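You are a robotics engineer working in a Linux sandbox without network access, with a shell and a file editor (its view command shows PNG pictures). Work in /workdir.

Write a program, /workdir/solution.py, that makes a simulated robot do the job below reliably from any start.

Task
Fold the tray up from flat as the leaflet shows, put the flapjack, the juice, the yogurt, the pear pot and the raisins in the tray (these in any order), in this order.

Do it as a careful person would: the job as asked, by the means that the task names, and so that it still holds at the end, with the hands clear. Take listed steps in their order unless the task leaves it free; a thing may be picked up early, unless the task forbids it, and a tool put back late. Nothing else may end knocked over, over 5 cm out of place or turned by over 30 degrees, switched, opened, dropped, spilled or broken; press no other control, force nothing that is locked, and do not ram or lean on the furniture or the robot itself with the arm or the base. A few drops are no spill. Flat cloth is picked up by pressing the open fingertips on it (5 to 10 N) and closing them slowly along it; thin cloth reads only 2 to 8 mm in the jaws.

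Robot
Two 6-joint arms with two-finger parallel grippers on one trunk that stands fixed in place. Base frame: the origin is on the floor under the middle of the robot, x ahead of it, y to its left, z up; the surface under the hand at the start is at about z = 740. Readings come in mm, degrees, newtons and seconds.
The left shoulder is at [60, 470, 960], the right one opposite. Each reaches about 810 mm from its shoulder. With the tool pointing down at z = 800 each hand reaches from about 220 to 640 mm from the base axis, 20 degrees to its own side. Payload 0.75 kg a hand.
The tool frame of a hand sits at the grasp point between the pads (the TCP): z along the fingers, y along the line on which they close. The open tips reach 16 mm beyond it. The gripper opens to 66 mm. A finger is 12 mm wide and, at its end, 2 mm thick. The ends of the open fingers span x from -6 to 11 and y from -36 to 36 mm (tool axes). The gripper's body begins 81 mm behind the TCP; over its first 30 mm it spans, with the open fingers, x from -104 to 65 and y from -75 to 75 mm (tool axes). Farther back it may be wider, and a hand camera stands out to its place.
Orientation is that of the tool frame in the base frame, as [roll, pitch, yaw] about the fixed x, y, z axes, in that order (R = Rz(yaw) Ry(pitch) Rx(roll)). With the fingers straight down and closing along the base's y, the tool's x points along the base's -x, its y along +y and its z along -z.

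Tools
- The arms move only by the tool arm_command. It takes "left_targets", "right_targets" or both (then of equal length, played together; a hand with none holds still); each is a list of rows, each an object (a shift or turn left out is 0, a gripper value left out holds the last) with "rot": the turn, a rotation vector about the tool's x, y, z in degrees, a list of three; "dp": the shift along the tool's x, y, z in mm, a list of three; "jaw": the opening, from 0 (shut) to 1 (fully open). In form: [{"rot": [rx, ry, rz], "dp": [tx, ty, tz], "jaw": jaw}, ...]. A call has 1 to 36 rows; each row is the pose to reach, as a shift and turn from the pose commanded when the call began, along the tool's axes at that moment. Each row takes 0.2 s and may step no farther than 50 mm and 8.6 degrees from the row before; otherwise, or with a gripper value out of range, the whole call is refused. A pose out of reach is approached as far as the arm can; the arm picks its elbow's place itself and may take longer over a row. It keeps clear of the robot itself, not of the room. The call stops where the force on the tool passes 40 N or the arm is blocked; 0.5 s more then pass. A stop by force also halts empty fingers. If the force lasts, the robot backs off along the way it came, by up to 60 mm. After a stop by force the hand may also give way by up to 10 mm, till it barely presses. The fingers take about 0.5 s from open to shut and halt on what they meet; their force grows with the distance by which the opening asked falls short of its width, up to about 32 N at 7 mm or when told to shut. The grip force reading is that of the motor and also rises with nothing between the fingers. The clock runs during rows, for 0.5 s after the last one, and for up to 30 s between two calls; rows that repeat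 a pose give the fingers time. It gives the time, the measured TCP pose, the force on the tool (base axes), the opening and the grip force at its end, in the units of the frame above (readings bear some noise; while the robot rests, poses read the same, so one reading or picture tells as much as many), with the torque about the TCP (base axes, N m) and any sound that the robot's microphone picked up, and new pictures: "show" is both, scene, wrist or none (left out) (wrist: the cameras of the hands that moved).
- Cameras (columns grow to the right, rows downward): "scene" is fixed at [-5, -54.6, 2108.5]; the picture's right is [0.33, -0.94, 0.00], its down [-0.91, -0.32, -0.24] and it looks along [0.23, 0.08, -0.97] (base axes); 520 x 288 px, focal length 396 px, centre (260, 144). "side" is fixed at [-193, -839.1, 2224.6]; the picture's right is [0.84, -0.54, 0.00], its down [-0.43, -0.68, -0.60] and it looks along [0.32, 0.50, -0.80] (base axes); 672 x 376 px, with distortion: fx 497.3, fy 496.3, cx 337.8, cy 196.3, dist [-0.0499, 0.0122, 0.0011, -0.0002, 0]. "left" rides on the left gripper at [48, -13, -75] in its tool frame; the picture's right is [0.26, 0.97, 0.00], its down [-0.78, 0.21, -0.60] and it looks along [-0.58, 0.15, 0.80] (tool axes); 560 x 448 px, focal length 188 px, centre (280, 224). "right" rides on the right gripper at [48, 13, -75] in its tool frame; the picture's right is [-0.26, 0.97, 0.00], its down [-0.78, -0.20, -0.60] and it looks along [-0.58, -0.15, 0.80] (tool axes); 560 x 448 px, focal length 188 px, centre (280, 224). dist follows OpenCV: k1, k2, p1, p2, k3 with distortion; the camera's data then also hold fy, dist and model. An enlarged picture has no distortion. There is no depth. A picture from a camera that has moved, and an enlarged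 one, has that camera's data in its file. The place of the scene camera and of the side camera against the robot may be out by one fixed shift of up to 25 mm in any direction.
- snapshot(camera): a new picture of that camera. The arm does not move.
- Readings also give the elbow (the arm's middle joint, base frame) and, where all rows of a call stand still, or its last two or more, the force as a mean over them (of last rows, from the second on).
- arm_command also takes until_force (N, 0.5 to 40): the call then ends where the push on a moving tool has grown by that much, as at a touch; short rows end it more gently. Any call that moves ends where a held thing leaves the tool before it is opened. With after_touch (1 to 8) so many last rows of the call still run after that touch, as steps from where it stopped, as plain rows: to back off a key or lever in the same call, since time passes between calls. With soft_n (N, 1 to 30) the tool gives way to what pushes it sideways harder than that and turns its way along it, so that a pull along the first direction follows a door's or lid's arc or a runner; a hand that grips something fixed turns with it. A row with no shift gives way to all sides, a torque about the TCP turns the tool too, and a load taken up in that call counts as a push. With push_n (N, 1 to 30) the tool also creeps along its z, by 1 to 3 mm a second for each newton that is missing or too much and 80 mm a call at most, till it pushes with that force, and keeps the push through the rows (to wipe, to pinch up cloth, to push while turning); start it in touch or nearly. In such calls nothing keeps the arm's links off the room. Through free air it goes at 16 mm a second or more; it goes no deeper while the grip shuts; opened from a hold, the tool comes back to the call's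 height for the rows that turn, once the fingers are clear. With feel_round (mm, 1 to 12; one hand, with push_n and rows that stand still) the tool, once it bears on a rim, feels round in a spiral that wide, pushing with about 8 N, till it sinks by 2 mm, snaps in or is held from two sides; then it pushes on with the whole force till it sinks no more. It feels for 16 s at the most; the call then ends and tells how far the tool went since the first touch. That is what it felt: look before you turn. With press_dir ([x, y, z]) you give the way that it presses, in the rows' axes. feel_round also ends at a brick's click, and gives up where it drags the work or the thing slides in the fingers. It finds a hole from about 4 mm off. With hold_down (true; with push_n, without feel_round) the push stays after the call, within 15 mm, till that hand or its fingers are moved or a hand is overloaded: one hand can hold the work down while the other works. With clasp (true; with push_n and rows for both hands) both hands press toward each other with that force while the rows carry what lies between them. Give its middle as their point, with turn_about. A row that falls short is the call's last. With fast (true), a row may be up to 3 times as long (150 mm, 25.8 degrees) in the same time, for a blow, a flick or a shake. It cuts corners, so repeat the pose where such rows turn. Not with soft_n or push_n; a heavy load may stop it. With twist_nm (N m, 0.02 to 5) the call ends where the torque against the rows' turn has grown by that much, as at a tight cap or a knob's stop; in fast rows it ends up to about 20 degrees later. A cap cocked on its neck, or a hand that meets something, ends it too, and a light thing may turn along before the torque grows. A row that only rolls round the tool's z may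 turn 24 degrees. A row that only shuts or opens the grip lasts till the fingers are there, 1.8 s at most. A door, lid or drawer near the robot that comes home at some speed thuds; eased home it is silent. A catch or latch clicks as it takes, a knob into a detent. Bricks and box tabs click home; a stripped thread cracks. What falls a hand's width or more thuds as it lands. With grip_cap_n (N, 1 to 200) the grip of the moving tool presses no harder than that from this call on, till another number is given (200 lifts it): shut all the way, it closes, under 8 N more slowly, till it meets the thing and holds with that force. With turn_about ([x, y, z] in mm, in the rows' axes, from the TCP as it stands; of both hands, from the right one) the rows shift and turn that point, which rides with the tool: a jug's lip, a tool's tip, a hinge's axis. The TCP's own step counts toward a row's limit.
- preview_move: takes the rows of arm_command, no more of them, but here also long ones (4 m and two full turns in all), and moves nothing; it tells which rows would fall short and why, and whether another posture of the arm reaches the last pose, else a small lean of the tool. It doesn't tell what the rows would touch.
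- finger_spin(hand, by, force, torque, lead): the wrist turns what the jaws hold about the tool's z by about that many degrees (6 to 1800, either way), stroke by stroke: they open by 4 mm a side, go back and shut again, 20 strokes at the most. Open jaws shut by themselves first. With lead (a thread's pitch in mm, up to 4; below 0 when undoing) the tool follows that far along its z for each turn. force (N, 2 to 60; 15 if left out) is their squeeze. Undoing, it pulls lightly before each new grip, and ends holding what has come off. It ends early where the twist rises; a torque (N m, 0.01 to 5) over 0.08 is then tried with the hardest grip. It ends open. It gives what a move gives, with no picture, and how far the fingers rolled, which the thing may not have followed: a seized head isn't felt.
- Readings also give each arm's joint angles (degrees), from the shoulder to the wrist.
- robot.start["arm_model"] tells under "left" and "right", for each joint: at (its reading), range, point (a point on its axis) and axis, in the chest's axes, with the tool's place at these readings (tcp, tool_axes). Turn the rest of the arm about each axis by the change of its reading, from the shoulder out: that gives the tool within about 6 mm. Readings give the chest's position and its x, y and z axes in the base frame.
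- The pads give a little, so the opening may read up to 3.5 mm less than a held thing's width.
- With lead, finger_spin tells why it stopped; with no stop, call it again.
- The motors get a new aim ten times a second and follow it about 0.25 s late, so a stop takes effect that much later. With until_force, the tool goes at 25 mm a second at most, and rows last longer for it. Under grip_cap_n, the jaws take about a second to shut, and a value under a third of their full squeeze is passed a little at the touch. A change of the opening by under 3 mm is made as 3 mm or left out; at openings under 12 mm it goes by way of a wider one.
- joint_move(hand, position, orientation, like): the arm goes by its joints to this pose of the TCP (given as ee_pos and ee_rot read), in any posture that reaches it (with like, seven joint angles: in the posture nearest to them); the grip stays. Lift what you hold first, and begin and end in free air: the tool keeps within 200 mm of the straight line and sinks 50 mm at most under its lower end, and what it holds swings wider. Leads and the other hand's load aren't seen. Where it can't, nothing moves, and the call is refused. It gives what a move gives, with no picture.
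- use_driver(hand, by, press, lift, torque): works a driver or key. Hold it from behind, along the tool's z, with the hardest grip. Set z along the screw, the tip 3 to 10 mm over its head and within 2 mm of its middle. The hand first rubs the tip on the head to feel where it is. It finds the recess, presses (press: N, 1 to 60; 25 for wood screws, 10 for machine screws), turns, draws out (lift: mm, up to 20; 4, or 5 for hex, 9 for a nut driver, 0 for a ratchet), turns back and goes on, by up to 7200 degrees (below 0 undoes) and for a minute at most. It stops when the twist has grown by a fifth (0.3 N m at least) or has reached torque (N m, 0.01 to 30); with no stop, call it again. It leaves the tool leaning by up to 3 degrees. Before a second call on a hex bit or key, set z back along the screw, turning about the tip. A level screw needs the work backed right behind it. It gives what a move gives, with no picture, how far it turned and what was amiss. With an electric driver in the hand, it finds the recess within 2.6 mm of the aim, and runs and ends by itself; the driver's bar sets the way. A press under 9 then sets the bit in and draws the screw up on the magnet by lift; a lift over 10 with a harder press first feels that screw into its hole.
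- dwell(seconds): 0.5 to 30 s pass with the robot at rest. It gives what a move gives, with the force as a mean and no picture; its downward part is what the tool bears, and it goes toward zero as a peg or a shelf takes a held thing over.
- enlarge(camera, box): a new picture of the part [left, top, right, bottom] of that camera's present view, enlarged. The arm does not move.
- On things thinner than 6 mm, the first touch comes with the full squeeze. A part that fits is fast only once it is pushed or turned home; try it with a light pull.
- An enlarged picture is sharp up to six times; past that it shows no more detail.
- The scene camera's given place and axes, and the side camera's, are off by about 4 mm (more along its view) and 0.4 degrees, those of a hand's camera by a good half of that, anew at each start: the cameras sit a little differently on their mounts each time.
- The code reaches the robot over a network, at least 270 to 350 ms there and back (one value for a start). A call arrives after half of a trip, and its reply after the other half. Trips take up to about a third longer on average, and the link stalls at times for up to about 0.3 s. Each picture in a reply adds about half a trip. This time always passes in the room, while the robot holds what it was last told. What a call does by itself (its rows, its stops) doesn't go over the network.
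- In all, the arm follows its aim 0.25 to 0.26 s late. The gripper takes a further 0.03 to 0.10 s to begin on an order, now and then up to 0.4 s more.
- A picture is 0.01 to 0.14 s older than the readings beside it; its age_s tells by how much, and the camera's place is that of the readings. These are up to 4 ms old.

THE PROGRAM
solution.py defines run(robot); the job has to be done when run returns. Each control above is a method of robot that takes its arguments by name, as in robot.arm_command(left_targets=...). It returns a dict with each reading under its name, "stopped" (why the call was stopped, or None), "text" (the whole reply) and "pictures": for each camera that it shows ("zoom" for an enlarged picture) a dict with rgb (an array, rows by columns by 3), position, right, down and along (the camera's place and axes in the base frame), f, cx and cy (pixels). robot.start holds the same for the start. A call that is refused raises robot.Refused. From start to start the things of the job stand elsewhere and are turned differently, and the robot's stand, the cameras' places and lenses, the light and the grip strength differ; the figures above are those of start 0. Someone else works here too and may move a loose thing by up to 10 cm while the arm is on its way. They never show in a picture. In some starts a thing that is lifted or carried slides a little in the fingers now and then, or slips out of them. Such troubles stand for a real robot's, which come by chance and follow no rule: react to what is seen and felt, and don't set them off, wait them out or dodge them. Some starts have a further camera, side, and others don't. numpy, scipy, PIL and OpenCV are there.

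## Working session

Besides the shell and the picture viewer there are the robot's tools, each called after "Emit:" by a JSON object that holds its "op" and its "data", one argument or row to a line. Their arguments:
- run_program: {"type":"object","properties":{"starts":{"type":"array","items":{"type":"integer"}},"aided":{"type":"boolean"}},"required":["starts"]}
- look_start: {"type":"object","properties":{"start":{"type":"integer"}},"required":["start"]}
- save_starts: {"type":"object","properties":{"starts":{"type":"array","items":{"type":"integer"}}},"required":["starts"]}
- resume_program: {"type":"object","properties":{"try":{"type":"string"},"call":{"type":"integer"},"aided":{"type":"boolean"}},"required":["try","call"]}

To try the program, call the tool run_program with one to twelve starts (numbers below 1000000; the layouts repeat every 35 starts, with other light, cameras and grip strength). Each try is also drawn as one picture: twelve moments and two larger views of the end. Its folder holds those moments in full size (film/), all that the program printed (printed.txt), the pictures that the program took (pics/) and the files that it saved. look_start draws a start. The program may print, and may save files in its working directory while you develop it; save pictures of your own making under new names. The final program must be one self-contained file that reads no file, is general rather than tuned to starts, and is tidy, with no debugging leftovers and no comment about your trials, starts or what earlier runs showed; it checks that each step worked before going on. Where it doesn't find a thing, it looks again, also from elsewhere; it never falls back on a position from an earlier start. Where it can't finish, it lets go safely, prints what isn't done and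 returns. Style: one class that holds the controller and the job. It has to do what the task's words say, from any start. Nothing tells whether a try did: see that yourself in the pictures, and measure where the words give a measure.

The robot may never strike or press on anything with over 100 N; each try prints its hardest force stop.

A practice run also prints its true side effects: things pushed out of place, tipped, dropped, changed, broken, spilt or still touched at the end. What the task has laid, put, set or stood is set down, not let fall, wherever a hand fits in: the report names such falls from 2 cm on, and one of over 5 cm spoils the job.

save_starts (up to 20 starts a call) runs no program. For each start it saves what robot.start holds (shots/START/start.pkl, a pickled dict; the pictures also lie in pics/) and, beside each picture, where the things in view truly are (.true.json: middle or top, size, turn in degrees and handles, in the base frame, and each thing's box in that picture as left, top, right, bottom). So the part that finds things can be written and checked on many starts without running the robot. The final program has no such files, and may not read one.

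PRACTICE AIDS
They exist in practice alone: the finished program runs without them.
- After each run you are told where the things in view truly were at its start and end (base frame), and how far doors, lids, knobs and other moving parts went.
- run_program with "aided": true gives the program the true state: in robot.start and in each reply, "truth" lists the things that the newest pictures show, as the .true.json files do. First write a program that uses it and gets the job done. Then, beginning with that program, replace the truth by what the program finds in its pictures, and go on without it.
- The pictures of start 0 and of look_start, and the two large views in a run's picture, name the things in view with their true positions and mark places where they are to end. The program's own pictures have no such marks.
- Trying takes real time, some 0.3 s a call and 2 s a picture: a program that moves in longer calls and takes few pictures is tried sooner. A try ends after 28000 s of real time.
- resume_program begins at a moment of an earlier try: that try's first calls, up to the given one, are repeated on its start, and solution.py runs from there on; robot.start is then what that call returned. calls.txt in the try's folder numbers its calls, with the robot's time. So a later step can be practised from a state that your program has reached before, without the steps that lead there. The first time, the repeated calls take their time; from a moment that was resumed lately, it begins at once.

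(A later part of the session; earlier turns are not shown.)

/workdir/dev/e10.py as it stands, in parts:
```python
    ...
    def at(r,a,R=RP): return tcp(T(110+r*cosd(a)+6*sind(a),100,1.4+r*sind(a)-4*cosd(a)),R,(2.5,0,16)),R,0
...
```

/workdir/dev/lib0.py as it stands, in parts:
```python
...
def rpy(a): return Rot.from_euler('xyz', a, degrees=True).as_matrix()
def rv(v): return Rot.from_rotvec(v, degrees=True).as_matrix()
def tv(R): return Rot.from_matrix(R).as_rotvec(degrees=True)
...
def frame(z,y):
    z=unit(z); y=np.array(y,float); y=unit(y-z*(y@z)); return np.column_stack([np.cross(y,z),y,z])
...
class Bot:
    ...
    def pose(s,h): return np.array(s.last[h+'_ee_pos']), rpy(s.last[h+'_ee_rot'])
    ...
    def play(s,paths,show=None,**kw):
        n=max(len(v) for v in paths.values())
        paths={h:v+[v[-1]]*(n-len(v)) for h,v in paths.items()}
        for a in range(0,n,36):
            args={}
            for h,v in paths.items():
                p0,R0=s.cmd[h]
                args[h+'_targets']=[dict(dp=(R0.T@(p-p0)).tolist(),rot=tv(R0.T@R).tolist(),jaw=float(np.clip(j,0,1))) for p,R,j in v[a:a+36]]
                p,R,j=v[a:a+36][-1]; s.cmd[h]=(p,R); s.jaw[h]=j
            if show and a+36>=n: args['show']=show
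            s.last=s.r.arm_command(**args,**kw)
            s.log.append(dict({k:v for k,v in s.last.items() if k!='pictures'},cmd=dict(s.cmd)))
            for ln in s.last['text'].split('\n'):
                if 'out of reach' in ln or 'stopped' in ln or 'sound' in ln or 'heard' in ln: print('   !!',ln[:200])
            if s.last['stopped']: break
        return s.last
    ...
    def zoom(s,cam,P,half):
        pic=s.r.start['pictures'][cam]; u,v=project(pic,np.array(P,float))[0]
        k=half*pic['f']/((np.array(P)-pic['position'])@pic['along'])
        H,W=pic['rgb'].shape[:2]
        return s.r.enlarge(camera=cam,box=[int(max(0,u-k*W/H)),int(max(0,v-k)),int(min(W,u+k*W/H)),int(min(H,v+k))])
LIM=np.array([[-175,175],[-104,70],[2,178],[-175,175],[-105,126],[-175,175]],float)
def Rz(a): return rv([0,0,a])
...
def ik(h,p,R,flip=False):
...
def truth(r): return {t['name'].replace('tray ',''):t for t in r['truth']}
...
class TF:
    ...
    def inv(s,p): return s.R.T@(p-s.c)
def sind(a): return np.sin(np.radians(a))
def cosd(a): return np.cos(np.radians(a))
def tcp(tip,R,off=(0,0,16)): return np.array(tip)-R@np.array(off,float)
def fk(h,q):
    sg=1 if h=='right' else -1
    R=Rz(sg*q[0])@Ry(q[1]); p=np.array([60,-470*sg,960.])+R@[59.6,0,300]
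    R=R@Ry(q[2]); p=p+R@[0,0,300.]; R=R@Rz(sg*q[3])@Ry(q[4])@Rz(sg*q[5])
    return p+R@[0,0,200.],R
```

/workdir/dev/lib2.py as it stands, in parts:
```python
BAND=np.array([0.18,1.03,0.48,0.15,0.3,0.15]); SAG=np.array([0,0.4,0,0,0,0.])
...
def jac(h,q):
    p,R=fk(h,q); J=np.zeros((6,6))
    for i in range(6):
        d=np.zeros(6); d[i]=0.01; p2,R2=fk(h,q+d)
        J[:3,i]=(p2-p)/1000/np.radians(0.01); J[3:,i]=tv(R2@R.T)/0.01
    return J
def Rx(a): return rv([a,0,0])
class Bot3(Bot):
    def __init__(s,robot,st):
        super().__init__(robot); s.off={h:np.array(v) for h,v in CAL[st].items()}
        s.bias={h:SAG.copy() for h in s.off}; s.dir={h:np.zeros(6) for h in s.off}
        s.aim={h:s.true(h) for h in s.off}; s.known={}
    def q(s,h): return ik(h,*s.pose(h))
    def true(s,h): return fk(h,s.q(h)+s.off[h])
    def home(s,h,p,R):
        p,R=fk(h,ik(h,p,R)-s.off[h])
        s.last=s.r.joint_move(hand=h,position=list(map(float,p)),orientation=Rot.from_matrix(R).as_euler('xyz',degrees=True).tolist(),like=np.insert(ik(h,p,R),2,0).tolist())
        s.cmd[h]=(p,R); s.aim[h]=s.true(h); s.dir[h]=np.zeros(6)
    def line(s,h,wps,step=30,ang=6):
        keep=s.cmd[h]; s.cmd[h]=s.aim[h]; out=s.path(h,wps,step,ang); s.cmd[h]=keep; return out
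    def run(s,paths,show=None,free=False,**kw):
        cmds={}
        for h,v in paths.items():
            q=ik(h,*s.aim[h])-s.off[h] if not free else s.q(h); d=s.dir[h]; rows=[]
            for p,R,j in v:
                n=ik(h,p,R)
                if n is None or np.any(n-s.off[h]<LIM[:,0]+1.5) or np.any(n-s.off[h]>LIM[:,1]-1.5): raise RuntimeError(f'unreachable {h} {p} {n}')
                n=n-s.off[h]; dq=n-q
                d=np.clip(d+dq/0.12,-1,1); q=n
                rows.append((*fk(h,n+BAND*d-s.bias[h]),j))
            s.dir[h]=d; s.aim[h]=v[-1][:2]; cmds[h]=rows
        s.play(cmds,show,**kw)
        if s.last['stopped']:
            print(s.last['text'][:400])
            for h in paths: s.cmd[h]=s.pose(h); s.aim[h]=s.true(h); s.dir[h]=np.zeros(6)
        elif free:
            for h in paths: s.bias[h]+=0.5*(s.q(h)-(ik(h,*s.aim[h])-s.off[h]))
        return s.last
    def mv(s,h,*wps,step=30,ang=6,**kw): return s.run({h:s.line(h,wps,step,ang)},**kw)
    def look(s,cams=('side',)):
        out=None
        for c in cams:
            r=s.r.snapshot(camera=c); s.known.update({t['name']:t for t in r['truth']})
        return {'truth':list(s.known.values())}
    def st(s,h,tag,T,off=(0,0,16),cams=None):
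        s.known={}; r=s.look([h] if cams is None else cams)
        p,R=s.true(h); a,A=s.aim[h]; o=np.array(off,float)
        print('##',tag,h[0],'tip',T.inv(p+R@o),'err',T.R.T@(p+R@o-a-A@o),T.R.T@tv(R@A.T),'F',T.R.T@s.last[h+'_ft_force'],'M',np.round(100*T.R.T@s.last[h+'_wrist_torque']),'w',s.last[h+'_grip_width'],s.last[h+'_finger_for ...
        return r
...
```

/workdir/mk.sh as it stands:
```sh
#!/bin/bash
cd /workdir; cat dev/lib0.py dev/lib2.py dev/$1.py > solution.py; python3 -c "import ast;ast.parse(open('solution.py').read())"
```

```bash
cd /workdir && cat $(ls -d runs/* | tail -1)/printed.txt | head -30
```

```text
## hold l tip [-15.   73.6   7.5] err [ 5.   3.6 13.5] [ 0.4 -1.2  0. ] F [-4.5 -1.2 14.9] M [-52.  21. -26.] w 66.0 0.0 
       tray [403.0, -65.0, 741.0] y-91.0 t0 bw=-0 fw=0 lbe=0 low=0 lwt=-0 rbe=0 riw=-0 row=0 rwt=-0
## down r tip [179.4  99.5  -1.5] err [ 2.9 -1.5  0.5] [-0.3 -0.5 -0.1] F [ 2.7 -4.1  7.7] M [-9. -8. -4.] w 45.6 0.1 
       tray [403.0, -65.0, 741.0] y-91.0 t0 bw=-0 fw=0 lbe=0 low=0 lwt=-0 rbe=0 riw=-0 row=0 rwt=-0
## shut r tip [179.  100.2  -1.2] err [2.5 3.2 0.8] [ 0.3 -0.1 -0.2] F [-2.8  8.4  0.5] M [-16.  -6.   1.] w 34.2 33.8 
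       tray [404.0, -66.0, 741.0] y-90.0 t0 bw=0 fw=0 lbe=0 low=0 lwt=-0 rbe=-0 riw=-0 row=0 rwt=-0
## rot10 r tip [179.3  99.4   6.3] err [ 3.4  2.4 -4. ] [ 0.2  0.  -0.7] F [ 1.2  2.2 -1.5] M [  9.  13. -10.] w 34.1 32.5 
       tray [404.0, -66.0, 741.0] y-91.0 t0 bw=0 fw=0 lbe=0 low=0 lwt=-0 rbe=7 riw=-0 row=0 rwt=-0
## rot25 r tip [175.   99.   25.1] err [ 3.6  2.  -1.4] [ 0.3 -0.2 -0.8] F [ 4.2 -3.  -0.4] M [37.  2. -4.] w 33.7 33.4 
       tray [404.0, -66.0, 741.0] y-91.0 t0 bw=-0 fw=0 lbe=0 low=0 lwt=-0 rbe=24 riw=-0 row=0 rwt=-0
## rot45 r tip [162.7  98.6  45. ] err [ 3.6  1.6 -0.3] [-0.1  0.1 -0.9] F [ 7.1 -7.1  1.7] M [ 36.   3. -10.] w 33.4 32.7 
       tray [404.0, -66.0, 741.0] y-91.0 t0 bw=-0 fw=0 lbe=0 low=0 lwt=-0 rbe=45 riw=-0 row=0 rwt=-0
## open r tip [159.7  96.9  44.9] err [ 0.6 -0.1 -0.4] [-0.  -0.3 -0.3] F [ 2.8 -2.6  1.3] M [-17.  -4. -11.] w 56.3 0.0 
       tray [404.0, -66.0, 741.0] y-91.0 t0 bw=-0 fw=0 lbe=0 low=0 lwt=-0 rbe=18 riw=-0 row=0 rwt=-0
## up r tip [156.2  94.5 101.1] err [-2.9 -2.5 -4.2] [-0.5 -0.2 -0. ] F [ 0.5 -0.5 -2.4] M [17.  9.  1.] w 56.3 0.0 
       tray [404.0, -66.0, 741.0] y-91.0 t0 bw=0 fw=0 lbe=0 low=0 lwt=-0 rbe=18 riw=-0 row=0 rwt=-0
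## ready r tip [208.4  99.   10.6] err [ 1.2 -1.  -0.1] [-0.3 -0.1  0.1] F [-0.6 -2.4  1.6] M [-10.   3.   9.] w 0.0 25.6 
       tray [404.0, -66.0, 741.0] y-91.0 t0 bw=-0 fw=0 lbe=0 low=0 lwt=-0 rbe=18 riw=-0 row=0 rwt=-0
## push45 r tip [161.3 105.9  41. ] err [6.1 5.9 1.4] [ 0.6 -0.  -0.6] F [4.3 2.  1.3] M [13. -3. -3.] w 0.0 25.8 
       tray [406.0, -66.0, 741.0] y-89.0 t0 bw=-0 fw=0 lbe=0 low=0 lwt=-0 rbe=48 riw=-0 row=0 rwt=-0
## rel r tip [180.7 106.3   9.3] err [12.7  6.3 -0.3] [ 0.5 -0.5 -1.1] F [10.4  1.7  6.2] M [-11.   1.  14.] w 0.0 25.9 
       tray [406.0, -66.0, 741.0] y-89.0 t0 bw=-0 fw=0 lbe=0 low=0 lwt=-0 rbe=18 riw=-0 row=0 rwt=-0
## push70 r tip [136.9 103.7  56.2] err [1.4 3.7 1.7] [ 0.5  0.1 -0.4] F [ 0.2  1.2 -2.1] M [11. -2. -5.] w 0.0 25.7 
       tray [406.0, -66.0, 741.0] y-89.0 t0 bw=0 fw=0 lbe=0 low=0 lwt=-0 rbe=71 riw=-0 row=0 rwt=-0
## rel r tip [180.7 105.9   7.9] err [12.8  5.9 -1.7] [ 0.2 -0.5 -1. ] F [9.4 1.8 5.6] M [-11.  -3.  14.] w 0.0 25.6 
       tray [406.0, -66.0, 741.0] y-89.0 t0 bw=-0 fw=0 lbe=0 low=0 lwt=-0 rbe=17 riw=-0 row=0 rwt=-0
## push90 r tip [115.5  98.2  59.5] err [-0.5 -1.8  0.1] [ 0.1  0.2 -0.1] F [ 3.1 -4.8  1. ] M [ 3.  1. -5.] w 0.0 25.7 
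       tray [406.0, -66.0, 741.0] y-89.0 t0 bw=0 fw=0 lbe=0 low=0 lwt=-0 rbe=90 riw=-0 row=0 rwt=-0
## rel r tip [163.3  99.2  26.6] err [ 0.  -0.8 -0.4] [-0.2  0.1 -0.1] F [0.1 1.3 1.6] M [-10.   1.   9.] w 0.0 25.5 
       tray [406.0, -66.0, 741.0] y-89.0 t0 bw=-0 fw=0 lbe=0 low=0 lwt=-0 rbe=45 riw=-0 row=0 rwt=-0
```

```bash
cd /workdir && cat > dev/t6.py <<'E'
import sys
exec(open('dev/lib0.py').read()); exec(open('dev/lib2.py').read())
np.set_printoptions(precision=2)
for f in sys.argv[1:]:
    L=pickle.load(open(f,'rb'))
    for h in ('left','right'):
        last=None
        for e in L:
            q=ik(h,e[h+'_ee_pos'],rpy(e[h+'_ee_rot'])); c=ik(h,*e['cmd'][h])
            F=np.r_[e[h+'_ft_force'],e[h+'_wrist_torque']]
            if np.linalg.norm(F[:3])>7 and (last is None or np.abs(q-last).max()>0.05):
                print(h[0],'dq',q-c,'tau',jac(h,q).T@F,'F',F)
            last=q
E
python3 dev/t6.py runs/017_start31/log.pkl
```

```text
l dq [-0.22 -0.18  0.86 -0.09  0.24 -0.25] tau [-0.06 -2.62  0.15 -0.06  1.33 -0.02] F [-5.8   7.2   6.9   0.12 -0.11  0.03]
l dq [-0.25 -0.97 -0.49  0.35  0.89 -0.03] tau [-1.04 -8.39 -3.67  0.61  0.43  0.01] F [-1.1   4.5  14.9   0.22  0.52 -0.26]
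l dq [-0.25 -0.93 -0.59  0.33  0.94 -0.  ] tau [-0.45 -7.88 -3.18  0.72  0.71  0.06] F [-2.7   4.9  14.5   0.19  0.51 -0.2 ]
l dq [-0.33 -1.   -0.37  0.54  0.64 -0.07] tau [-0.3  -9.22 -3.95  0.78  0.51 -0.01] F [-2.9   4.8  16.4   0.17  0.37 -0.21]
l dq [-0.32 -0.95 -0.5   0.55  0.75 -0.13] tau [-0.01 -9.44 -4.16  0.99  0.45  0.06] F [-2.8   3.9  16.6   0.15  0.47 -0.18]
l dq [-0.32 -1.   -0.36  0.63  0.56 -0.29] tau [-0.43 -7.89 -3.38  0.8   0.47  0.09] F [-2.2   4.1  14.1   0.1   0.48 -0.15]
l dq [-0.34 -0.98 -0.4   0.67  0.63 -0.24] tau [-0.9  -8.08 -3.68  0.71  0.21  0.07] F [-0.9   3.7  14.    0.1   0.46 -0.17]
l dq [-0.43 -0.96 -0.48  0.45  0.62  0.18] tau [-0.8  -8.67 -3.97  0.8   0.19  0.15] F [-1.2   3.6  15.    0.15  0.46 -0.08]
l dq [-0.44 -0.92 -0.55  0.48  0.7   0.08] tau [-1.12 -8.42 -3.34  0.68  0.68  0.12] F [-2.8   6.4  15.5   0.09  0.47 -0.11]
l dq [-0.47 -0.9  -0.6   0.48  0.74  0.06] tau [-1.65 -9.6  -4.01  0.66  0.56  0.1 ] F [-2.    6.8  17.3   0.12  0.51 -0.16]
l dq [-0.46 -0.96 -0.48  0.46  0.63  0.15] tau [-0.66 -9.08 -4.14  0.81  0.23  0.07] F [-1.5   3.8  15.7   0.14  0.44 -0.16]
r dq [ 0.03 -0.09  0.25 -0.35  0.58  0.29] tau [-0.25 -2.71  0.06 -0.06  1.06  0.04] F [-4.1  -2.6   7.7  -0.08  0.09 -0.04]
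r dq [-0.56  2.23 -0.43 -0.25  0.31 -0.21] tau [-0.72 -1.85 -3.26 -0.18 -1.58 -0.  ] F [ 8.4   2.7   0.5  -0.06  0.16  0.01]
r dq [-0.73  0.17  0.79  0.18 -0.26  0.05] tau [-1.37  0.41  2.49 -0.4   1.73  0.17] F [-7.2  -7.    1.7   0.02 -0.36 -0.1 ]
r dq [-1.34 -0.03  0.01 -1.04  0.07  0.01] tau [-4.86 -2.71 -1.01 -0.74 -0.59 -0.06] F [  1.5  -10.4    6.2    0.01   0.11   0.14]
r dq [-1.37  0.23 -0.16 -1.08  0.26  0.07] tau [-4.42 -2.47 -0.97 -0.7  -0.57 -0.07] F [ 1.6  -9.4   5.6  -0.03  0.11  0.14]
```

```bash
cd /workdir && python3 - <<'E'
s=open('dev/lib2.py').read()
a=s.index("    def line(s,h"); b=s.index("    def mv(s,h")
s=s[:a]+'''    def line(s,h,wps,step=30,ang=6):
        p,R=s.aim[h]; j=s.jaw[h]; F=s.F[h]; out=[]
        for w in wps:
            w=list(w)+[None]*4
            q,Q,k,G=[a if b is None else b for a,b in zip((p,R,j,F),w)]; q=np.array(q,float); G=np.array(G,float)
            d=tv(Q@R.T); n=max(1,int(np.ceil(max(np.linalg.norm(q-p)/step,np.linalg.norm(d)/ang,np.linalg.norm(G-F)/5))))
            for i in range(1,n+1): out.append((p+(q-p)*i/n, rv(d*i/n)@R, j+(k-j)*i/n, F+(G-F)*i/n))
            p,R,j,F=q,Q,k,G
        return out
    def run(s,paths,show=None,free=False,**kw):
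        cmds={}
        for h,v in paths.items():
            q=ik(h,*s.aim[h])-s.off[h]+s.ff[h] if not free else s.q(h); d=s.dir[h]; rows=[]
            for p,R,j,F in v:
                n=ik(h,p,R)
                if n is None or np.any(n-s.off[h]<LIM[:,0]+1.5) or np.any(n-s.off[h]>LIM[:,1]-1.5): raise RuntimeError(f'unreachable {h} {p} {n}')
                s.ff[h]=jac(h,n).T@np.r_[F,np.cross(R@s.at[h],F)/1000]/STIFF
                n=n-s.off[h]+s.ff[h]; dq=n-q
                d=np.clip(d+dq/0.12,-1,1); q=n
                rows.append((*fk(h,n+BAND*d-s.bias[h]),j))
            s.dir[h]=d; s.aim[h]=v[-1][:2]; s.F[h]=v[-1][3]; cmds[h]=rows
        s.play(cmds,show,**kw)
        if s.last['stopped']:
            print(s.last['text'][:400])
            for h in paths: s.cmd[h]=s.pose(h); s.aim[h]=s.true(h); s.dir[h]=np.zeros(6); s.F[h]=np.zeros(3); s.ff[h]=np.zeros(6)
        elif free:
            for h in paths: s.bias[h]+=0.5*(s.q(h)-(ik(h,*s.aim[h])-s.off[h]))
        return s.last
'''+s[b:]
s=s.replace("s.known={}\n    def q","s.known={}; s.F={h:np.zeros(3) for h in s.off}; s.ff={h:np.zeros(6) for h in s.off}; s.at={h:np.array([0,0,16.]) for h in s.off}\n    def q")
s="STIFF=np.array([3.5,4.6,4.0,0.7,0.65,0.6])\n"+s
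s=s.replace("def Rx(a)","def corner(R,y): return np.array([8. if R[2,0]<0 else -3.,y,16.])\ndef Rx(a)")
open('dev/lib2.py','w').write(s)
E
cat > dev/e11.py <<'E'
START=31
def exp(b,robot):
    T=TF(robot.start); h='right'
    RL=frame(T.v(sind(35),0,-cosd(35)),T.v(0,-1,0)); print(ik('left',T(0,0,20),RL),ik('left',T(0,0,20),RL@Rz(180)))
    if abs(ik('left',T(0,0,20),RL)[5])>90: RL=RL@Rz(180)
    R0=frame(T.v(-0.36,-0.17,-1),T.v(0,1,0)); print(ik(h,T(85,100,20),R0))
    off=corner(R0,33); b.at[h]=off; ol=corner(RL,0); b.at['left']=ol
    b.home('left',T(-60,0,200),RL); b.home(h,T(120,100,200),R0)
    b.run({'left':b.line('left',[(tcp(T(15,-20,25),RL,ol),RL,1)]),h:b.line(h,[(tcp(T(90,140,40),R0,off),R0,1)])},free=True)
    b.mv('left',(tcp(T(15,-20,9),RL,ol),),step=5,free=True)
    b.mv('left',(tcp(T(15,-20,3),RL,ol),),(None,None,None,[0,0,-18]),step=3); b.st('left','hold',T,ol)
    T=TF(robot.snapshot(camera='right'))
    b.mv(h,(tcp(T(90,140,8),R0,off),),step=10,free=True)
    b.mv(h,(tcp(T(90,136,0),R0,off),None,None,[0,0,-3]),step=3); b.st(h,'down',T,off)
    N=9
    b.mv(h,(tcp(T(90,129.8,0),R0,off),),(None,None,None,T.v(0,-N,-1)),step=3); b.st(h,'in',T,off)
    def arc(a,r=53.3,N=N): return tcp(T(90,76.5+r*cosd(a)+1.0*sind(a),1.4+r*sind(a)-1.0*cosd(a)),R0,off),R0,1,T.v(0,-N*cosd(a),-N*sind(a))+2*T.v(0,-sind(a),cosd(a))
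    last=0
    for a in (10,25,45,60):
        b.mv(h,*[arc(k) for k in np.arange(last+5,a+1,5)]); b.st(h,'arc%d'%a,T,off); last=a
    b.mv(h,arc(60,53.3,0),(*arc(60,70,0)[:3],[0,0,0])); b.st(h,'rel',T,off); b.st('left','hold',T,ol)
    b.zoom('side',T(0,0,30),250);b.zoom('scene',T(0,0,30),250)
E
./mk.sh e11
```

```text
(no output)
```

Emit:
{"op": "run_program", "data": {
  "starts": [31],
  "aided": true
}}

```text
start 31: the program crashed; ended at 5 s after 3 calls; force stops 0; side effects: none; picture: runs/018_start31/film.png
truly, at the start (base frame, mm): tray middle [396.0, -55.0, 741.0], turned -91.0 degrees; flapjack middle [475.0, -439.0, 751.0], turned 65.0 degrees; tray inside top [400.0, -55.0, 743.0], turned -91.0 degrees; juice middle [430.0, 334.0, 792.0], turned 59.0 degrees; yogurt middle [352.0, -473.0, 783.0], turned -104.0 degrees; pear pot middle [301.0, -353.0, 764.0], turned -169.0 degrees; raisins middle [366.0, 260.0, 776.0], turned 171.0 degrees; tray left outer wall middle [399.0, 85.0, 741.0], turned to 0.0 degrees (shut 90.0, open 0.0); tray right inner wall middle [392.0, -254.0, 741.0], turned to 0.0 degrees (shut 90.0, open 0.0); tray left front ear middle [297.0, 91.0, 741.0], turned to 0.0 degrees (shut 90.0, open 0.0); tray left wall top middle [399.0, 115.0, 741.0], turned to 0.0 degrees (shut 90.0, open 0.0); tray right wall top middle [392.0, -225.0, 741.0], turned to 0.0 degrees (shut 90.0, open 0.0); tray front wall middle [293.0, -53.0, 741.0], turned to 0.0 degrees (shut 90.0, open 0.0); tray left inner wall middle [400.0, 144.0, 741.0], turned to 0.0 degrees (shut 90.0, open 0.0); tray right outer wall middle [393.0, -195.0, 741.0], turned to 0.0 degrees (shut 90.0, open 0.0); tray right front ear middle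 [291.0, -198.0, 741.0], turned to 0.0 degrees (shut 90.0, open 0.0)
truly, at the end (base frame, mm): tray middle [396.0, -55.0, 741.0], turned -91.0 degrees; flapjack middle [475.0, -439.0, 751.0], turned 65.0 degrees; tray inside top [400.0, -55.0, 743.0], turned -91.0 degrees; juice middle [430.0, 334.0, 792.0], turned 59.0 degrees; yogurt middle [352.0, -473.0, 783.0], turned -104.0 degrees; pear pot middle [301.0, -353.0, 764.0], turned -169.0 degrees; raisins middle [366.0, 260.0, 776.0], turned 171.0 degrees; tray left outer wall middle [399.0, 85.0, 741.0], turned to 0.0 degrees (shut 90.0, open 0.0); tray right back ear middle [495.0, -202.0, 741.0], turned to 0.0 degrees (shut 90.0, open 0.0); tray left wall top middle [399.0, 115.0, 741.0], turned to 0.0 degrees (shut 90.0, open 0.0); tray front wall middle [293.0, -53.0, 741.0], turned to 0.0 degrees (shut 90.0, open 0.0); tray back wall middle [499.0, -57.0, 741.0], turned to 0.0 degrees (shut 90.0, open 0.0); tray left front ear middle [297.0, 91.0, 741.0], turned to 0.0 degrees (shut 90.0, open 0.0); tray left back ear middle [500.0, 87.0, 741.0], turned to 0.0 degrees (shut 90.0, open 0.0); tray right outer wall middle [393.0, -195.0, 741.0], turned to 0.0 degrees (shut 90.0, open 0.0); tray left inner wall middle [400.0, 144.0, 741.0], turned to 0.0 degrees (shut 90.0, open 0.0)
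truly, parts that move: tray left outer wall turns from 90 (shut) to 0 (open) degrees: 0 at the start, 0 to 0 on the way, 0 at the end; tray right inner wall turns from 90 (shut) to 0 (open) degrees: 0 at the start, 0 to 0 on the way, 0 at the end; tray left front ear turns from 90 (shut) to 0 (open) degrees: 0 at the start, 0 to 0 on the way, 0 at the end; tray left wall top turns from 90 (shut) to 0 (open) degrees: 0 at the start, 0 to 0 on the way, 0 at the end; tray right wall top turns from 90 (shut) to 0 (open) degrees: 0 at the start, 0 to 0 on the way, 0 at the end; tray front wall turns from 90 (shut) to 0 (open) degrees: 0 at the start, 0 to 0 on the way, 0 at the end; tray left inner wall turns from 90 (shut) to 0 (open) degrees: 0 at the start, 0 to 0 on the way, 0 at the end; tray right outer wall turns from 90 (shut) to 0 (open) degrees: 0 at the start, 0 to 0 on the way, 0 at the end
[ 50.5  54.5  68.1  39.3  36.  111.5] [ 50.5  54.5  68.1  39.3  36.  -68.5]
[ 29.3  52.3  67.9  25.1  60.3 106. ]
Traceback (most recent call last):
  File "solution.py", line 153, in run
    try: exp(B,robot)
         ~~~^^^^^^^^^
  File "solution.py", line 163, in exp
    b.run({'left':b.line('left',[(tcp(T(15,-20,25),RL,ol),RL,1)]),h:b.line(h,[(tcp(T(90,140,40),R0,off),R0,1)])},free=True)
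    ~~~~~^^^^^^^^^^^^^^^^^^^^^^^^^^^^^^^^^^^^^^^^^^^^^^^^^^^^^^^^^^^^^^^^^^^^^^^^^^^^^^^^^^^^^^^^^^^^^^^^^^^^^^^^^^^^^^^^^^
  File "solution.py", line 132, in run
    s.play(cmds,show,**kw)
    ~~~~~~^^^^^^^^^^^^^^^^
  File "solution.py", line 41, in play
    s.last=s.r.arm_command(**args,**kw)
           ~~~~~~~~~~~~~~~^^^^^^^^^^^^^
Refused: row 1 steps farther than a row can; nothing moved
```

```bash
cd /workdir && python3 - <<'E'
s=open('dev/lib0.py').read()
s=s.replace("""        for a in range(0,n,36):
""","""        fine={h:[] for h in paths}; prev={h:(*s.cmd[h],s.jaw[h]) for h in paths}
        for i in range(n):
            m=max(int(np.ceil(max(np.linalg.norm(v[i][0]-prev[h][0])/48,np.linalg.norm(tv(v[i][1]@prev[h][1].T))/8.4,1))) for h,v in paths.items())
            for h,v in paths.items():
                (p,R,j),(q,Q,k)=prev[h],v[i]; d=tv(Q@R.T)
                fine[h]+=[(p+(q-p)*u/m,rv(d*u/m)@R,j+(k-j)*u/m) for u in range(1,m+1)]; prev[h]=v[i]
        paths=fine; n=len(next(iter(fine.values())))
        for a in range(0,n,36):
""")
open('dev/lib0.py','w').write(s)
E
./mk.sh e11; cat runs/018_start31/calls.txt | cut -c1-400
```

```text
1 2.4 s joint_move
2 4.5 s joint_move
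```

Emit:
{"op": "run_program", "data": {
  "starts": [31],
  "aided": true
}}

```text
start 31: the program ran to its end; ended at 30 s after 25 calls; force stops 0; side effects: togo is still touched; picture: runs/019_start31/film.png
truly, at the start (base frame, mm): tray middle [396.0, -55.0, 741.0], turned -91.0 degrees; flapjack middle [475.0, -439.0, 751.0], turned 65.0 degrees; tray inside top [400.0, -55.0, 743.0], turned -91.0 degrees; juice middle [430.0, 334.0, 792.0], turned 59.0 degrees; yogurt middle [352.0, -473.0, 783.0], turned -104.0 degrees; pear pot middle [301.0, -353.0, 764.0], turned -169.0 degrees; raisins middle [366.0, 260.0, 776.0], turned 171.0 degrees; tray left outer wall middle [399.0, 85.0, 741.0], turned to 0.0 degrees (shut 90.0, open 0.0); tray right inner wall middle [392.0, -254.0, 741.0], turned to 0.0 degrees (shut 90.0, open 0.0); tray left front ear middle [297.0, 91.0, 741.0], turned to 0.0 degrees (shut 90.0, open 0.0); tray left wall top middle [399.0, 115.0, 741.0], turned to 0.0 degrees (shut 90.0, open 0.0); tray right wall top middle [392.0, -225.0, 741.0], turned to 0.0 degrees (shut 90.0, open 0.0); tray front wall middle [293.0, -53.0, 741.0], turned to 0.0 degrees (shut 90.0, open 0.0); tray left inner wall middle [400.0, 144.0, 741.0], turned to 0.0 degrees (shut 90.0, open 0.0); tray right outer wall middle [393.0, -195.0, 741.0], turned to 0.0 degrees (shut 90.0, open 0.0); tray right front ear middle [291.0, -198.0, 741.0], turned to 0.0 degrees (shut 90.0, open 0.0)
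truly, at the end (base frame, mm): tray middle [393.0, -55.0, 741.0], turned -93.0 degrees; flapjack middle [475.0, -439.0, 751.0], turned 65.0 degrees; tray inside top [397.0, -55.0, 743.0], turned -93.0 degrees; juice middle [430.0, 334.0, 792.0], turned 59.0 degrees; yogurt middle [352.0, -473.0, 783.0], turned -104.0 degrees; pear pot middle [301.0, -353.0, 764.0], turned -169.0 degrees; raisins middle [366.0, 260.0, 776.0], turned 171.0 degrees; tray front wall middle [290.0, -50.0, 742.0], turned to 0.0 degrees (shut 90.0, open 0.0); tray right back ear middle [488.0, -204.0, 742.0], turned to 0.0 degrees (shut 90.0, open 0.0); tray back wall middle [496.0, -60.0, 741.0], turned to -0.0 degrees (shut 90.0, open 0.0); tray right outer wall middle [386.0, -195.0, 742.0], turned to 0.0 degrees (shut 90.0, open 0.0); tray right wall top middle [385.0, -225.0, 742.0], turned to -0.0 degrees (shut 90.0, open 0.0); tray left outer wall middle [400.0, 85.0, 742.0], turned to 0.1 degrees (shut 90.0, open 0.0); tray right front ear middle [284.0, -194.0, 742.0], turned to 0.0 degrees (shut 90.0, open 0.0); tray right inner wall middle [383.0, -254.0, 742.0], turned to -0.0 degrees (shut 90.0, open 0.0); tray left front ear middle [298.0, 94.0, 742.0], turned to 0.0 degrees (shut 90.0, open 0.0)
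truly, parts that move: tray left outer wall turns from 90 (shut) to 0 (open) degrees: 0 at the start, 0 to 0.1 on the way, 0.1 at the end; tray right inner wall turns from 90 (shut) to 0 (open) degrees: 0 at the start, 0 to 0 on the way, -0 at the end; tray left front ear turns from 90 (shut) to 0 (open) degrees: 0 at the start, 0 to 0 on the way, 0 at the end; tray left wall top turns from 90 (shut) to 0 (open) degrees: 0 at the start, 0 to 0 on the way, 0 at the end; tray right wall top turns from 90 (shut) to 0 (open) degrees: 0 at the start, 0 to 0 on the way, -0 at the end; tray front wall turns from 90 (shut) to 0 (open) degrees: 0 at the start, 0 to 0 on the way, 0 at the end; tray left inner wall turns from 90 (shut) to 0 (open) degrees: 0 at the start, 0 to 0 on the way, 0 at the end; tray right outer wall turns from 90 (shut) to 0 (open) degrees: 0 at the start, 0 to 0 on the way, 0 at the end
[ 50.5  54.5  68.1  39.3  36.  111.5] [ 50.5  54.5  68.1  39.3  36.  -68.5]
[ 29.3  52.3  67.9  25.1  60.3 106. ]
## hold l tip [ 14.2 -19.    4. ] err [-0.8  1.   1. ] [-0.   0.3 -0.3] F [11.2  7.7 22.1] M [ 33. -27.  20.] w 66.0 0.1 
       tray [397.0, -56.0, 741.0] y-91.0 t0 bw=0 fw=0 lfe=0 low=0 rbe=0 rfe=0 riw=-0 row=0 rwt=-0
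## down r tip [ 93.1 137.6  -1.5] err [ 3.1  1.6 -1.5] [ 0.   0.1 -0.2] F [ 4.3  0.1 14.5] M [ 41.  -5. -20.] w 65.1 0.1 
       tray [397.0, -56.0, 741.0] y-91.0 t0 bw=0 fw=0 lfe=0 low=0 rbe=0 rfe=0 riw=-0 row=0 rwt=-0
## in r tip [ 93.6 122.5  -1.2] err [ 3.6 -7.3 -1.2] [-2.  -0.1  0.4] F [-2.4 14.5  4.1] M [ 55.   1. -13.] w 66.0 0.2 
       tray [393.0, -55.0, 741.0] y-93.0 t0 bw=0 fw=0 lfe=0 low=0 rbe=0 rfe=0 riw=-0 row=0 rwt=-0
## arc10 r tip [ 89.3 110.1   2.3] err [ -0.7 -19.1  -7.4] [-3.5 -0.8  1.2] F [-0.8  6.4  0.4] M [ 38. -10.  -9.] w 66.0 0.2 
       tray [393.0, -55.0, 741.0] y-93.0 t0 bw=-0 fw=0 lfe=0 low=0 rbe=0 rfe=0 riw=-0 row=0 rwt=-0
## arc25 r tip [ 89.4 100.2   6.7] err [ -0.6 -25.  -16.3] [-4.7 -1.6  1.6] F [-3.8  5.8 -3.2] M [12.  6. -8.] w 66.0 0.0 
       tray [393.0, -55.0, 741.0] y-93.0 t0 bw=-0 fw=0 lfe=0 low=0 rbe=0 rfe=0 riw=-0 row=0 rwt=-0
## arc45 r tip [92.4 90.8 18.9] err [  2.4 -24.1 -19.5] [-4.7 -1.9  1.7] F [-3.   5.7 -2. ] M [-11.  -5.   5.] w 66.0 0.0 
       tray [393.0, -55.0, 741.0] y-93.0 t0 bw=-0 fw=0 lfe=0 low=0 rbe=0 rfe=0 riw=-0 row=0 rwt=-0
## arc60 r tip [94.1 82.8 27.3] err [  4.1 -21.2 -19.7] [-4.3 -2.   1.4] F [-3.1  5.8 -2.6] M [-11.  -1.   4.] w 66.0 0.1 
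       tray [393.0, -55.0, 741.0] y-93.0 t0 bw=-0 fw=0 lfe=0 low=0 rbe=0 rfe=0 riw=-0 row=0 rwt=-0
## rel r tip [ 90.  111.3  56.7] err [-0.  -1.1 -4.8] [-0.3  0.1  0. ] F [-0.4 -0.6 -3.1] M [ 8.  3. -7.] w 66.0 0.1 
       tray [393.0, -55.0, 741.0] y-93.0 t0 bw=-0 fw=0 lfe=0 low=0 rbe=0 rfe=0 riw=-0 row=0 rwt=-0
## hold l tip [ 11.5 -23.9   3.8] err [-2.5 -2.9  0.8] [ 0.   0.9 -1.5] F [ 2.6  2.6 26.6] M [ 17.  -5. -16.] w 65.9 0.0 
       tray [393.0, -55.0, 741.0] y-93.0 t0 bw=-0 fw=0 lfe=0 low=0 rbe=0 rfe=0 riw=-0 row=0 rwt=-0
```

```bash
cd /workdir/runs/019_start31/pics; ls | grep png | tr '\n' ' '; python3 - <<'E'
from PIL import Image
import glob
fs=sorted(glob.glob('*_right.png'))[2:6]
W=Image.new('RGB',(1400,1120))
for i,f in enumerate(fs):
    W.paste(Image.open(f).crop((200,80,480,304)).resize((700,560),Image.LANCZOS),((i%2)*700,(i//2)*560))
W.save('/workdir/v/m.png'); print(fs)
E
```

```text
000_left.png 000_right.png 000_scene.png 000_side.png 007_left.png 008_right.png 012_right.png 014_right.png 017_right.png 019_right.png 021_right.png 024_right.png 026_right.png 027_left.png 028_zoom.png 029_zoom.png ['012_right.png', '014_right.png', '017_right.png', '019_right.png']
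```

View /workdir/v/m.png

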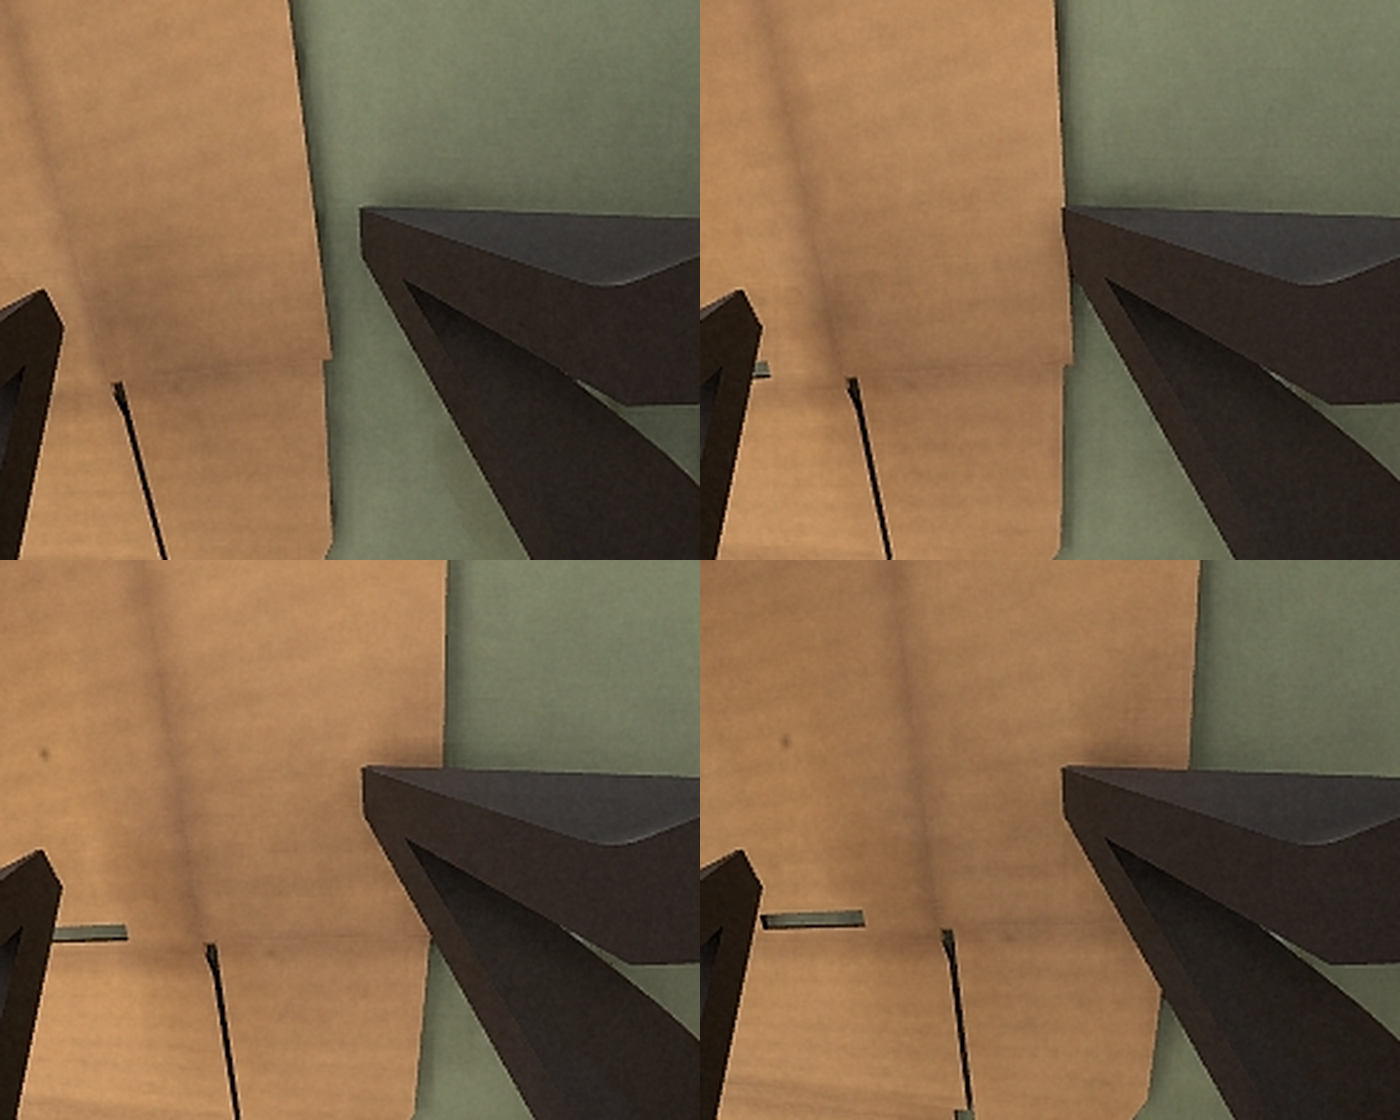

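```bash
cd /workdir && python3 - <<'E'
s=open('dev/e11.py').read()
a=s.index("    last=0")
s=s[:a]+'''    def brief(tag):
        r=robot.snapshot(camera=h); t=truth(r); p,R=b.true(h); TT=TF(r)
        print(tag,'tip',TT.inv(p+R@off),'F',T.R.T@b.last[h+'_ft_force'],'M',np.round(100*T.R.T@b.last[h+'_wrist_torque']),'bw',t['back wall']['now'],t['tray']['centre'],r['t'])
    for a in np.arange(1,16):
        b.mv(h,arc(a)); brief(a)
        if a==4: robot.dwell(seconds=3); brief('dwell')
'''
open('dev/e12.py','w').write(s)
E
./mk.sh e12
```

```text
(no output)
```

Emit:
{"op": "run_program", "data": {
  "starts": [31],
  "aided": true
}}

```text
start 31: the program crashed; ended at 20 s after 14 calls; force stops 0; side effects: togo is still touched; togo back is still touched; picture: runs/020_start31/film.png
truly, at the start (base frame, mm): tray middle [396.0, -55.0, 741.0], turned -91.0 degrees; flapjack middle [475.0, -439.0, 751.0], turned 65.0 degrees; tray inside top [400.0, -55.0, 743.0], turned -91.0 degrees; juice middle [430.0, 334.0, 792.0], turned 59.0 degrees; yogurt middle [352.0, -473.0, 783.0], turned -104.0 degrees; pear pot middle [301.0, -353.0, 764.0], turned -169.0 degrees; raisins middle [366.0, 260.0, 776.0], turned 171.0 degrees; tray left outer wall middle [399.0, 85.0, 741.0], turned to 0.0 degrees (shut 90.0, open 0.0); tray right inner wall middle [392.0, -254.0, 741.0], turned to 0.0 degrees (shut 90.0, open 0.0); tray left front ear middle [297.0, 91.0, 741.0], turned to 0.0 degrees (shut 90.0, open 0.0); tray left wall top middle [399.0, 115.0, 741.0], turned to 0.0 degrees (shut 90.0, open 0.0); tray right wall top middle [392.0, -225.0, 741.0], turned to 0.0 degrees (shut 90.0, open 0.0); tray front wall middle [293.0, -53.0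, 741.0], turned to 0.0 degrees (shut 90.0, open 0.0); tray left inner wall middle [400.0, 144.0, 741.0], turned to 0.0 degrees (shut 90.0, open 0.0); tray right outer wall middle [393.0, -195.0, 741.0], turned to 0.0 degrees (shut 90.0, open 0.0); tray right front ear middle [291.0, -198.0, 741.0], turned to 0.0 degrees (shut 90.0, open 0.0)
truly, at the end (base frame, mm): tray middle [393.0, -55.0, 741.0], turned -93.0 degrees; flapjack middle [475.0, -439.0, 751.0], turned 65.0 degrees; tray inside top [397.0, -55.0, 743.0], turned -93.0 degrees; juice middle [430.0, 334.0, 792.0], turned 59.0 degrees; yogurt middle [352.0, -473.0, 783.0], turned -104.0 degrees; pear pot middle [301.0, -353.0, 764.0], turned -169.0 degrees; raisins middle [366.0, 260.0, 776.0], turned 171.0 degrees; tray right back ear middle [487.0, -204.0, 742.0], turned to 0.0 degrees (shut 90.0, open 0.0); tray front wall middle [290.0, -50.0, 742.0], turned to 0.0 degrees (shut 90.0, open 0.0); tray back wall middle [496.0, -60.0, 742.0], turned to 0.0 degrees (shut 90.0, open 0.0); tray right outer wall middle [386.0, -195.0, 742.0], turned to 0.0 degrees (shut 90.0, open 0.0); tray right wall top middle [384.0, -224.0, 742.0], turned to -0.0 degrees (shut 90.0, open 0.0); tray right inner wall middle [383.0, -254.0, 742.0], turned to -0.0 degrees (shut 90.0, open 0.0); tray left outer wall middle [400.0, 85.0, 742.0], turned to 0.1 degrees (shut 90.0, open 0.0); tray right front ear middle [284.0, -194.0, 742.0], turned to 0.0 degrees (shut 90.0, open 0.0); tray left front ear middle [299.0, 94.0, 742.0], turned to 0.0 degrees (shut 90.0, open 0.0)
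truly, parts that move: tray left outer wall turns from 90 (shut) to 0 (open) degrees: 0 at the start, 0 to 0.1 on the way, 0.1 at the end; tray right inner wall turns from 90 (shut) to 0 (open) degrees: 0 at the start, 0 to 0 on the way, -0 at the end; tray left front ear turns from 90 (shut) to 0 (open) degrees: 0 at the start, 0 to 0 on the way, 0 at the end; tray left wall top turns from 90 (shut) to 0 (open) degrees: 0 at the start, 0 to 0 on the way, 0 at the end; tray right wall top turns from 90 (shut) to 0 (open) degrees: 0 at the start, 0 to 0 on the way, -0 at the end; tray front wall turns from 90 (shut) to 0 (open) degrees: 0 at the start, 0 to 0 on the way, 0 at the end; tray left inner wall turns from 90 (shut) to 0 (open) degrees: 0 at the start, 0 to 0 on the way, 0 at the end; tray right outer wall turns from 90 (shut) to 0 (open) degrees: 0 at the start, 0 to 0 on the way, 0 at the end
[ 50.5  54.5  68.1  39.3  36.  111.5] [ 50.5  54.5  68.1  39.3  36.  -68.5]
[ 29.3  52.3  67.9  25.1  60.3 106. ]
## hold l tip [ 14.2 -19.    4.1] err [-0.8  1.   1.1] [-0.   0.1 -0.1] F [ 9.7  6.8 22.7] M [ 39. -22.  30.] w 66.0 0.1 
       tray [397.0, -56.0, 741.0] y-91.0 t0 bw=0 fw=0 lfe=0 low=0 rbe=0 rfe=0 riw=-0 row=0 rwt=0
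## down r tip [ 92.9 137.8  -1.5] err [ 2.9  1.8 -1.5] [ 0.   0.3 -0.2] F [ 1.8  2.9 14.9] M [34. -7. -4.] w 65.3 0.0 
       tray [397.0, -56.0, 741.0] y-91.0 t0 bw=0 fw=0 lfe=0 low=0 rbe=0 rfe=0 riw=-0 row=0 rwt=-0
## in r tip [ 94.2 122.   -1. ] err [ 4.2 -7.8 -1. ] [-2.  -0.4  0.5] F [-2.1 14.   5.6] M [ 61.   2. -19.] w 66.0 0.3 
       tray [393.0, -55.0, 741.0] y-93.0 t0 bw=0 fw=0 lfe=0 low=0 rbe=0 rfe=0 riw=-0 row=0 rwt=-0
Traceback (most recent call last):
  File "solution.py", line 160, in run
    try: exp(B,robot)
         ~~~^^^^^^^^^
  File "solution.py", line 183, in exp
    b.mv(h,arc(a)); brief(a)
                    ~~~~~^^^
  File "solution.py", line 181, in brief
    print(tag,'tip',TT.inv(p+R@off),'F',T.R.T@b.last[h+'_ft_force'],'M',np.round(100*T.R.T@b.last[h+'_wrist_torque']),'bw',t['back wall']['now'],t['tray']['centre'],r['t'])
                                                                                                                                                                     ~^^^^^
KeyError: 't'
```

```bash
cd /workdir && sed -i "s/,r\['t'\])/,b.last['t'])/" dev/e12.py && ./mk.sh e12
```

```text
(no output)
```

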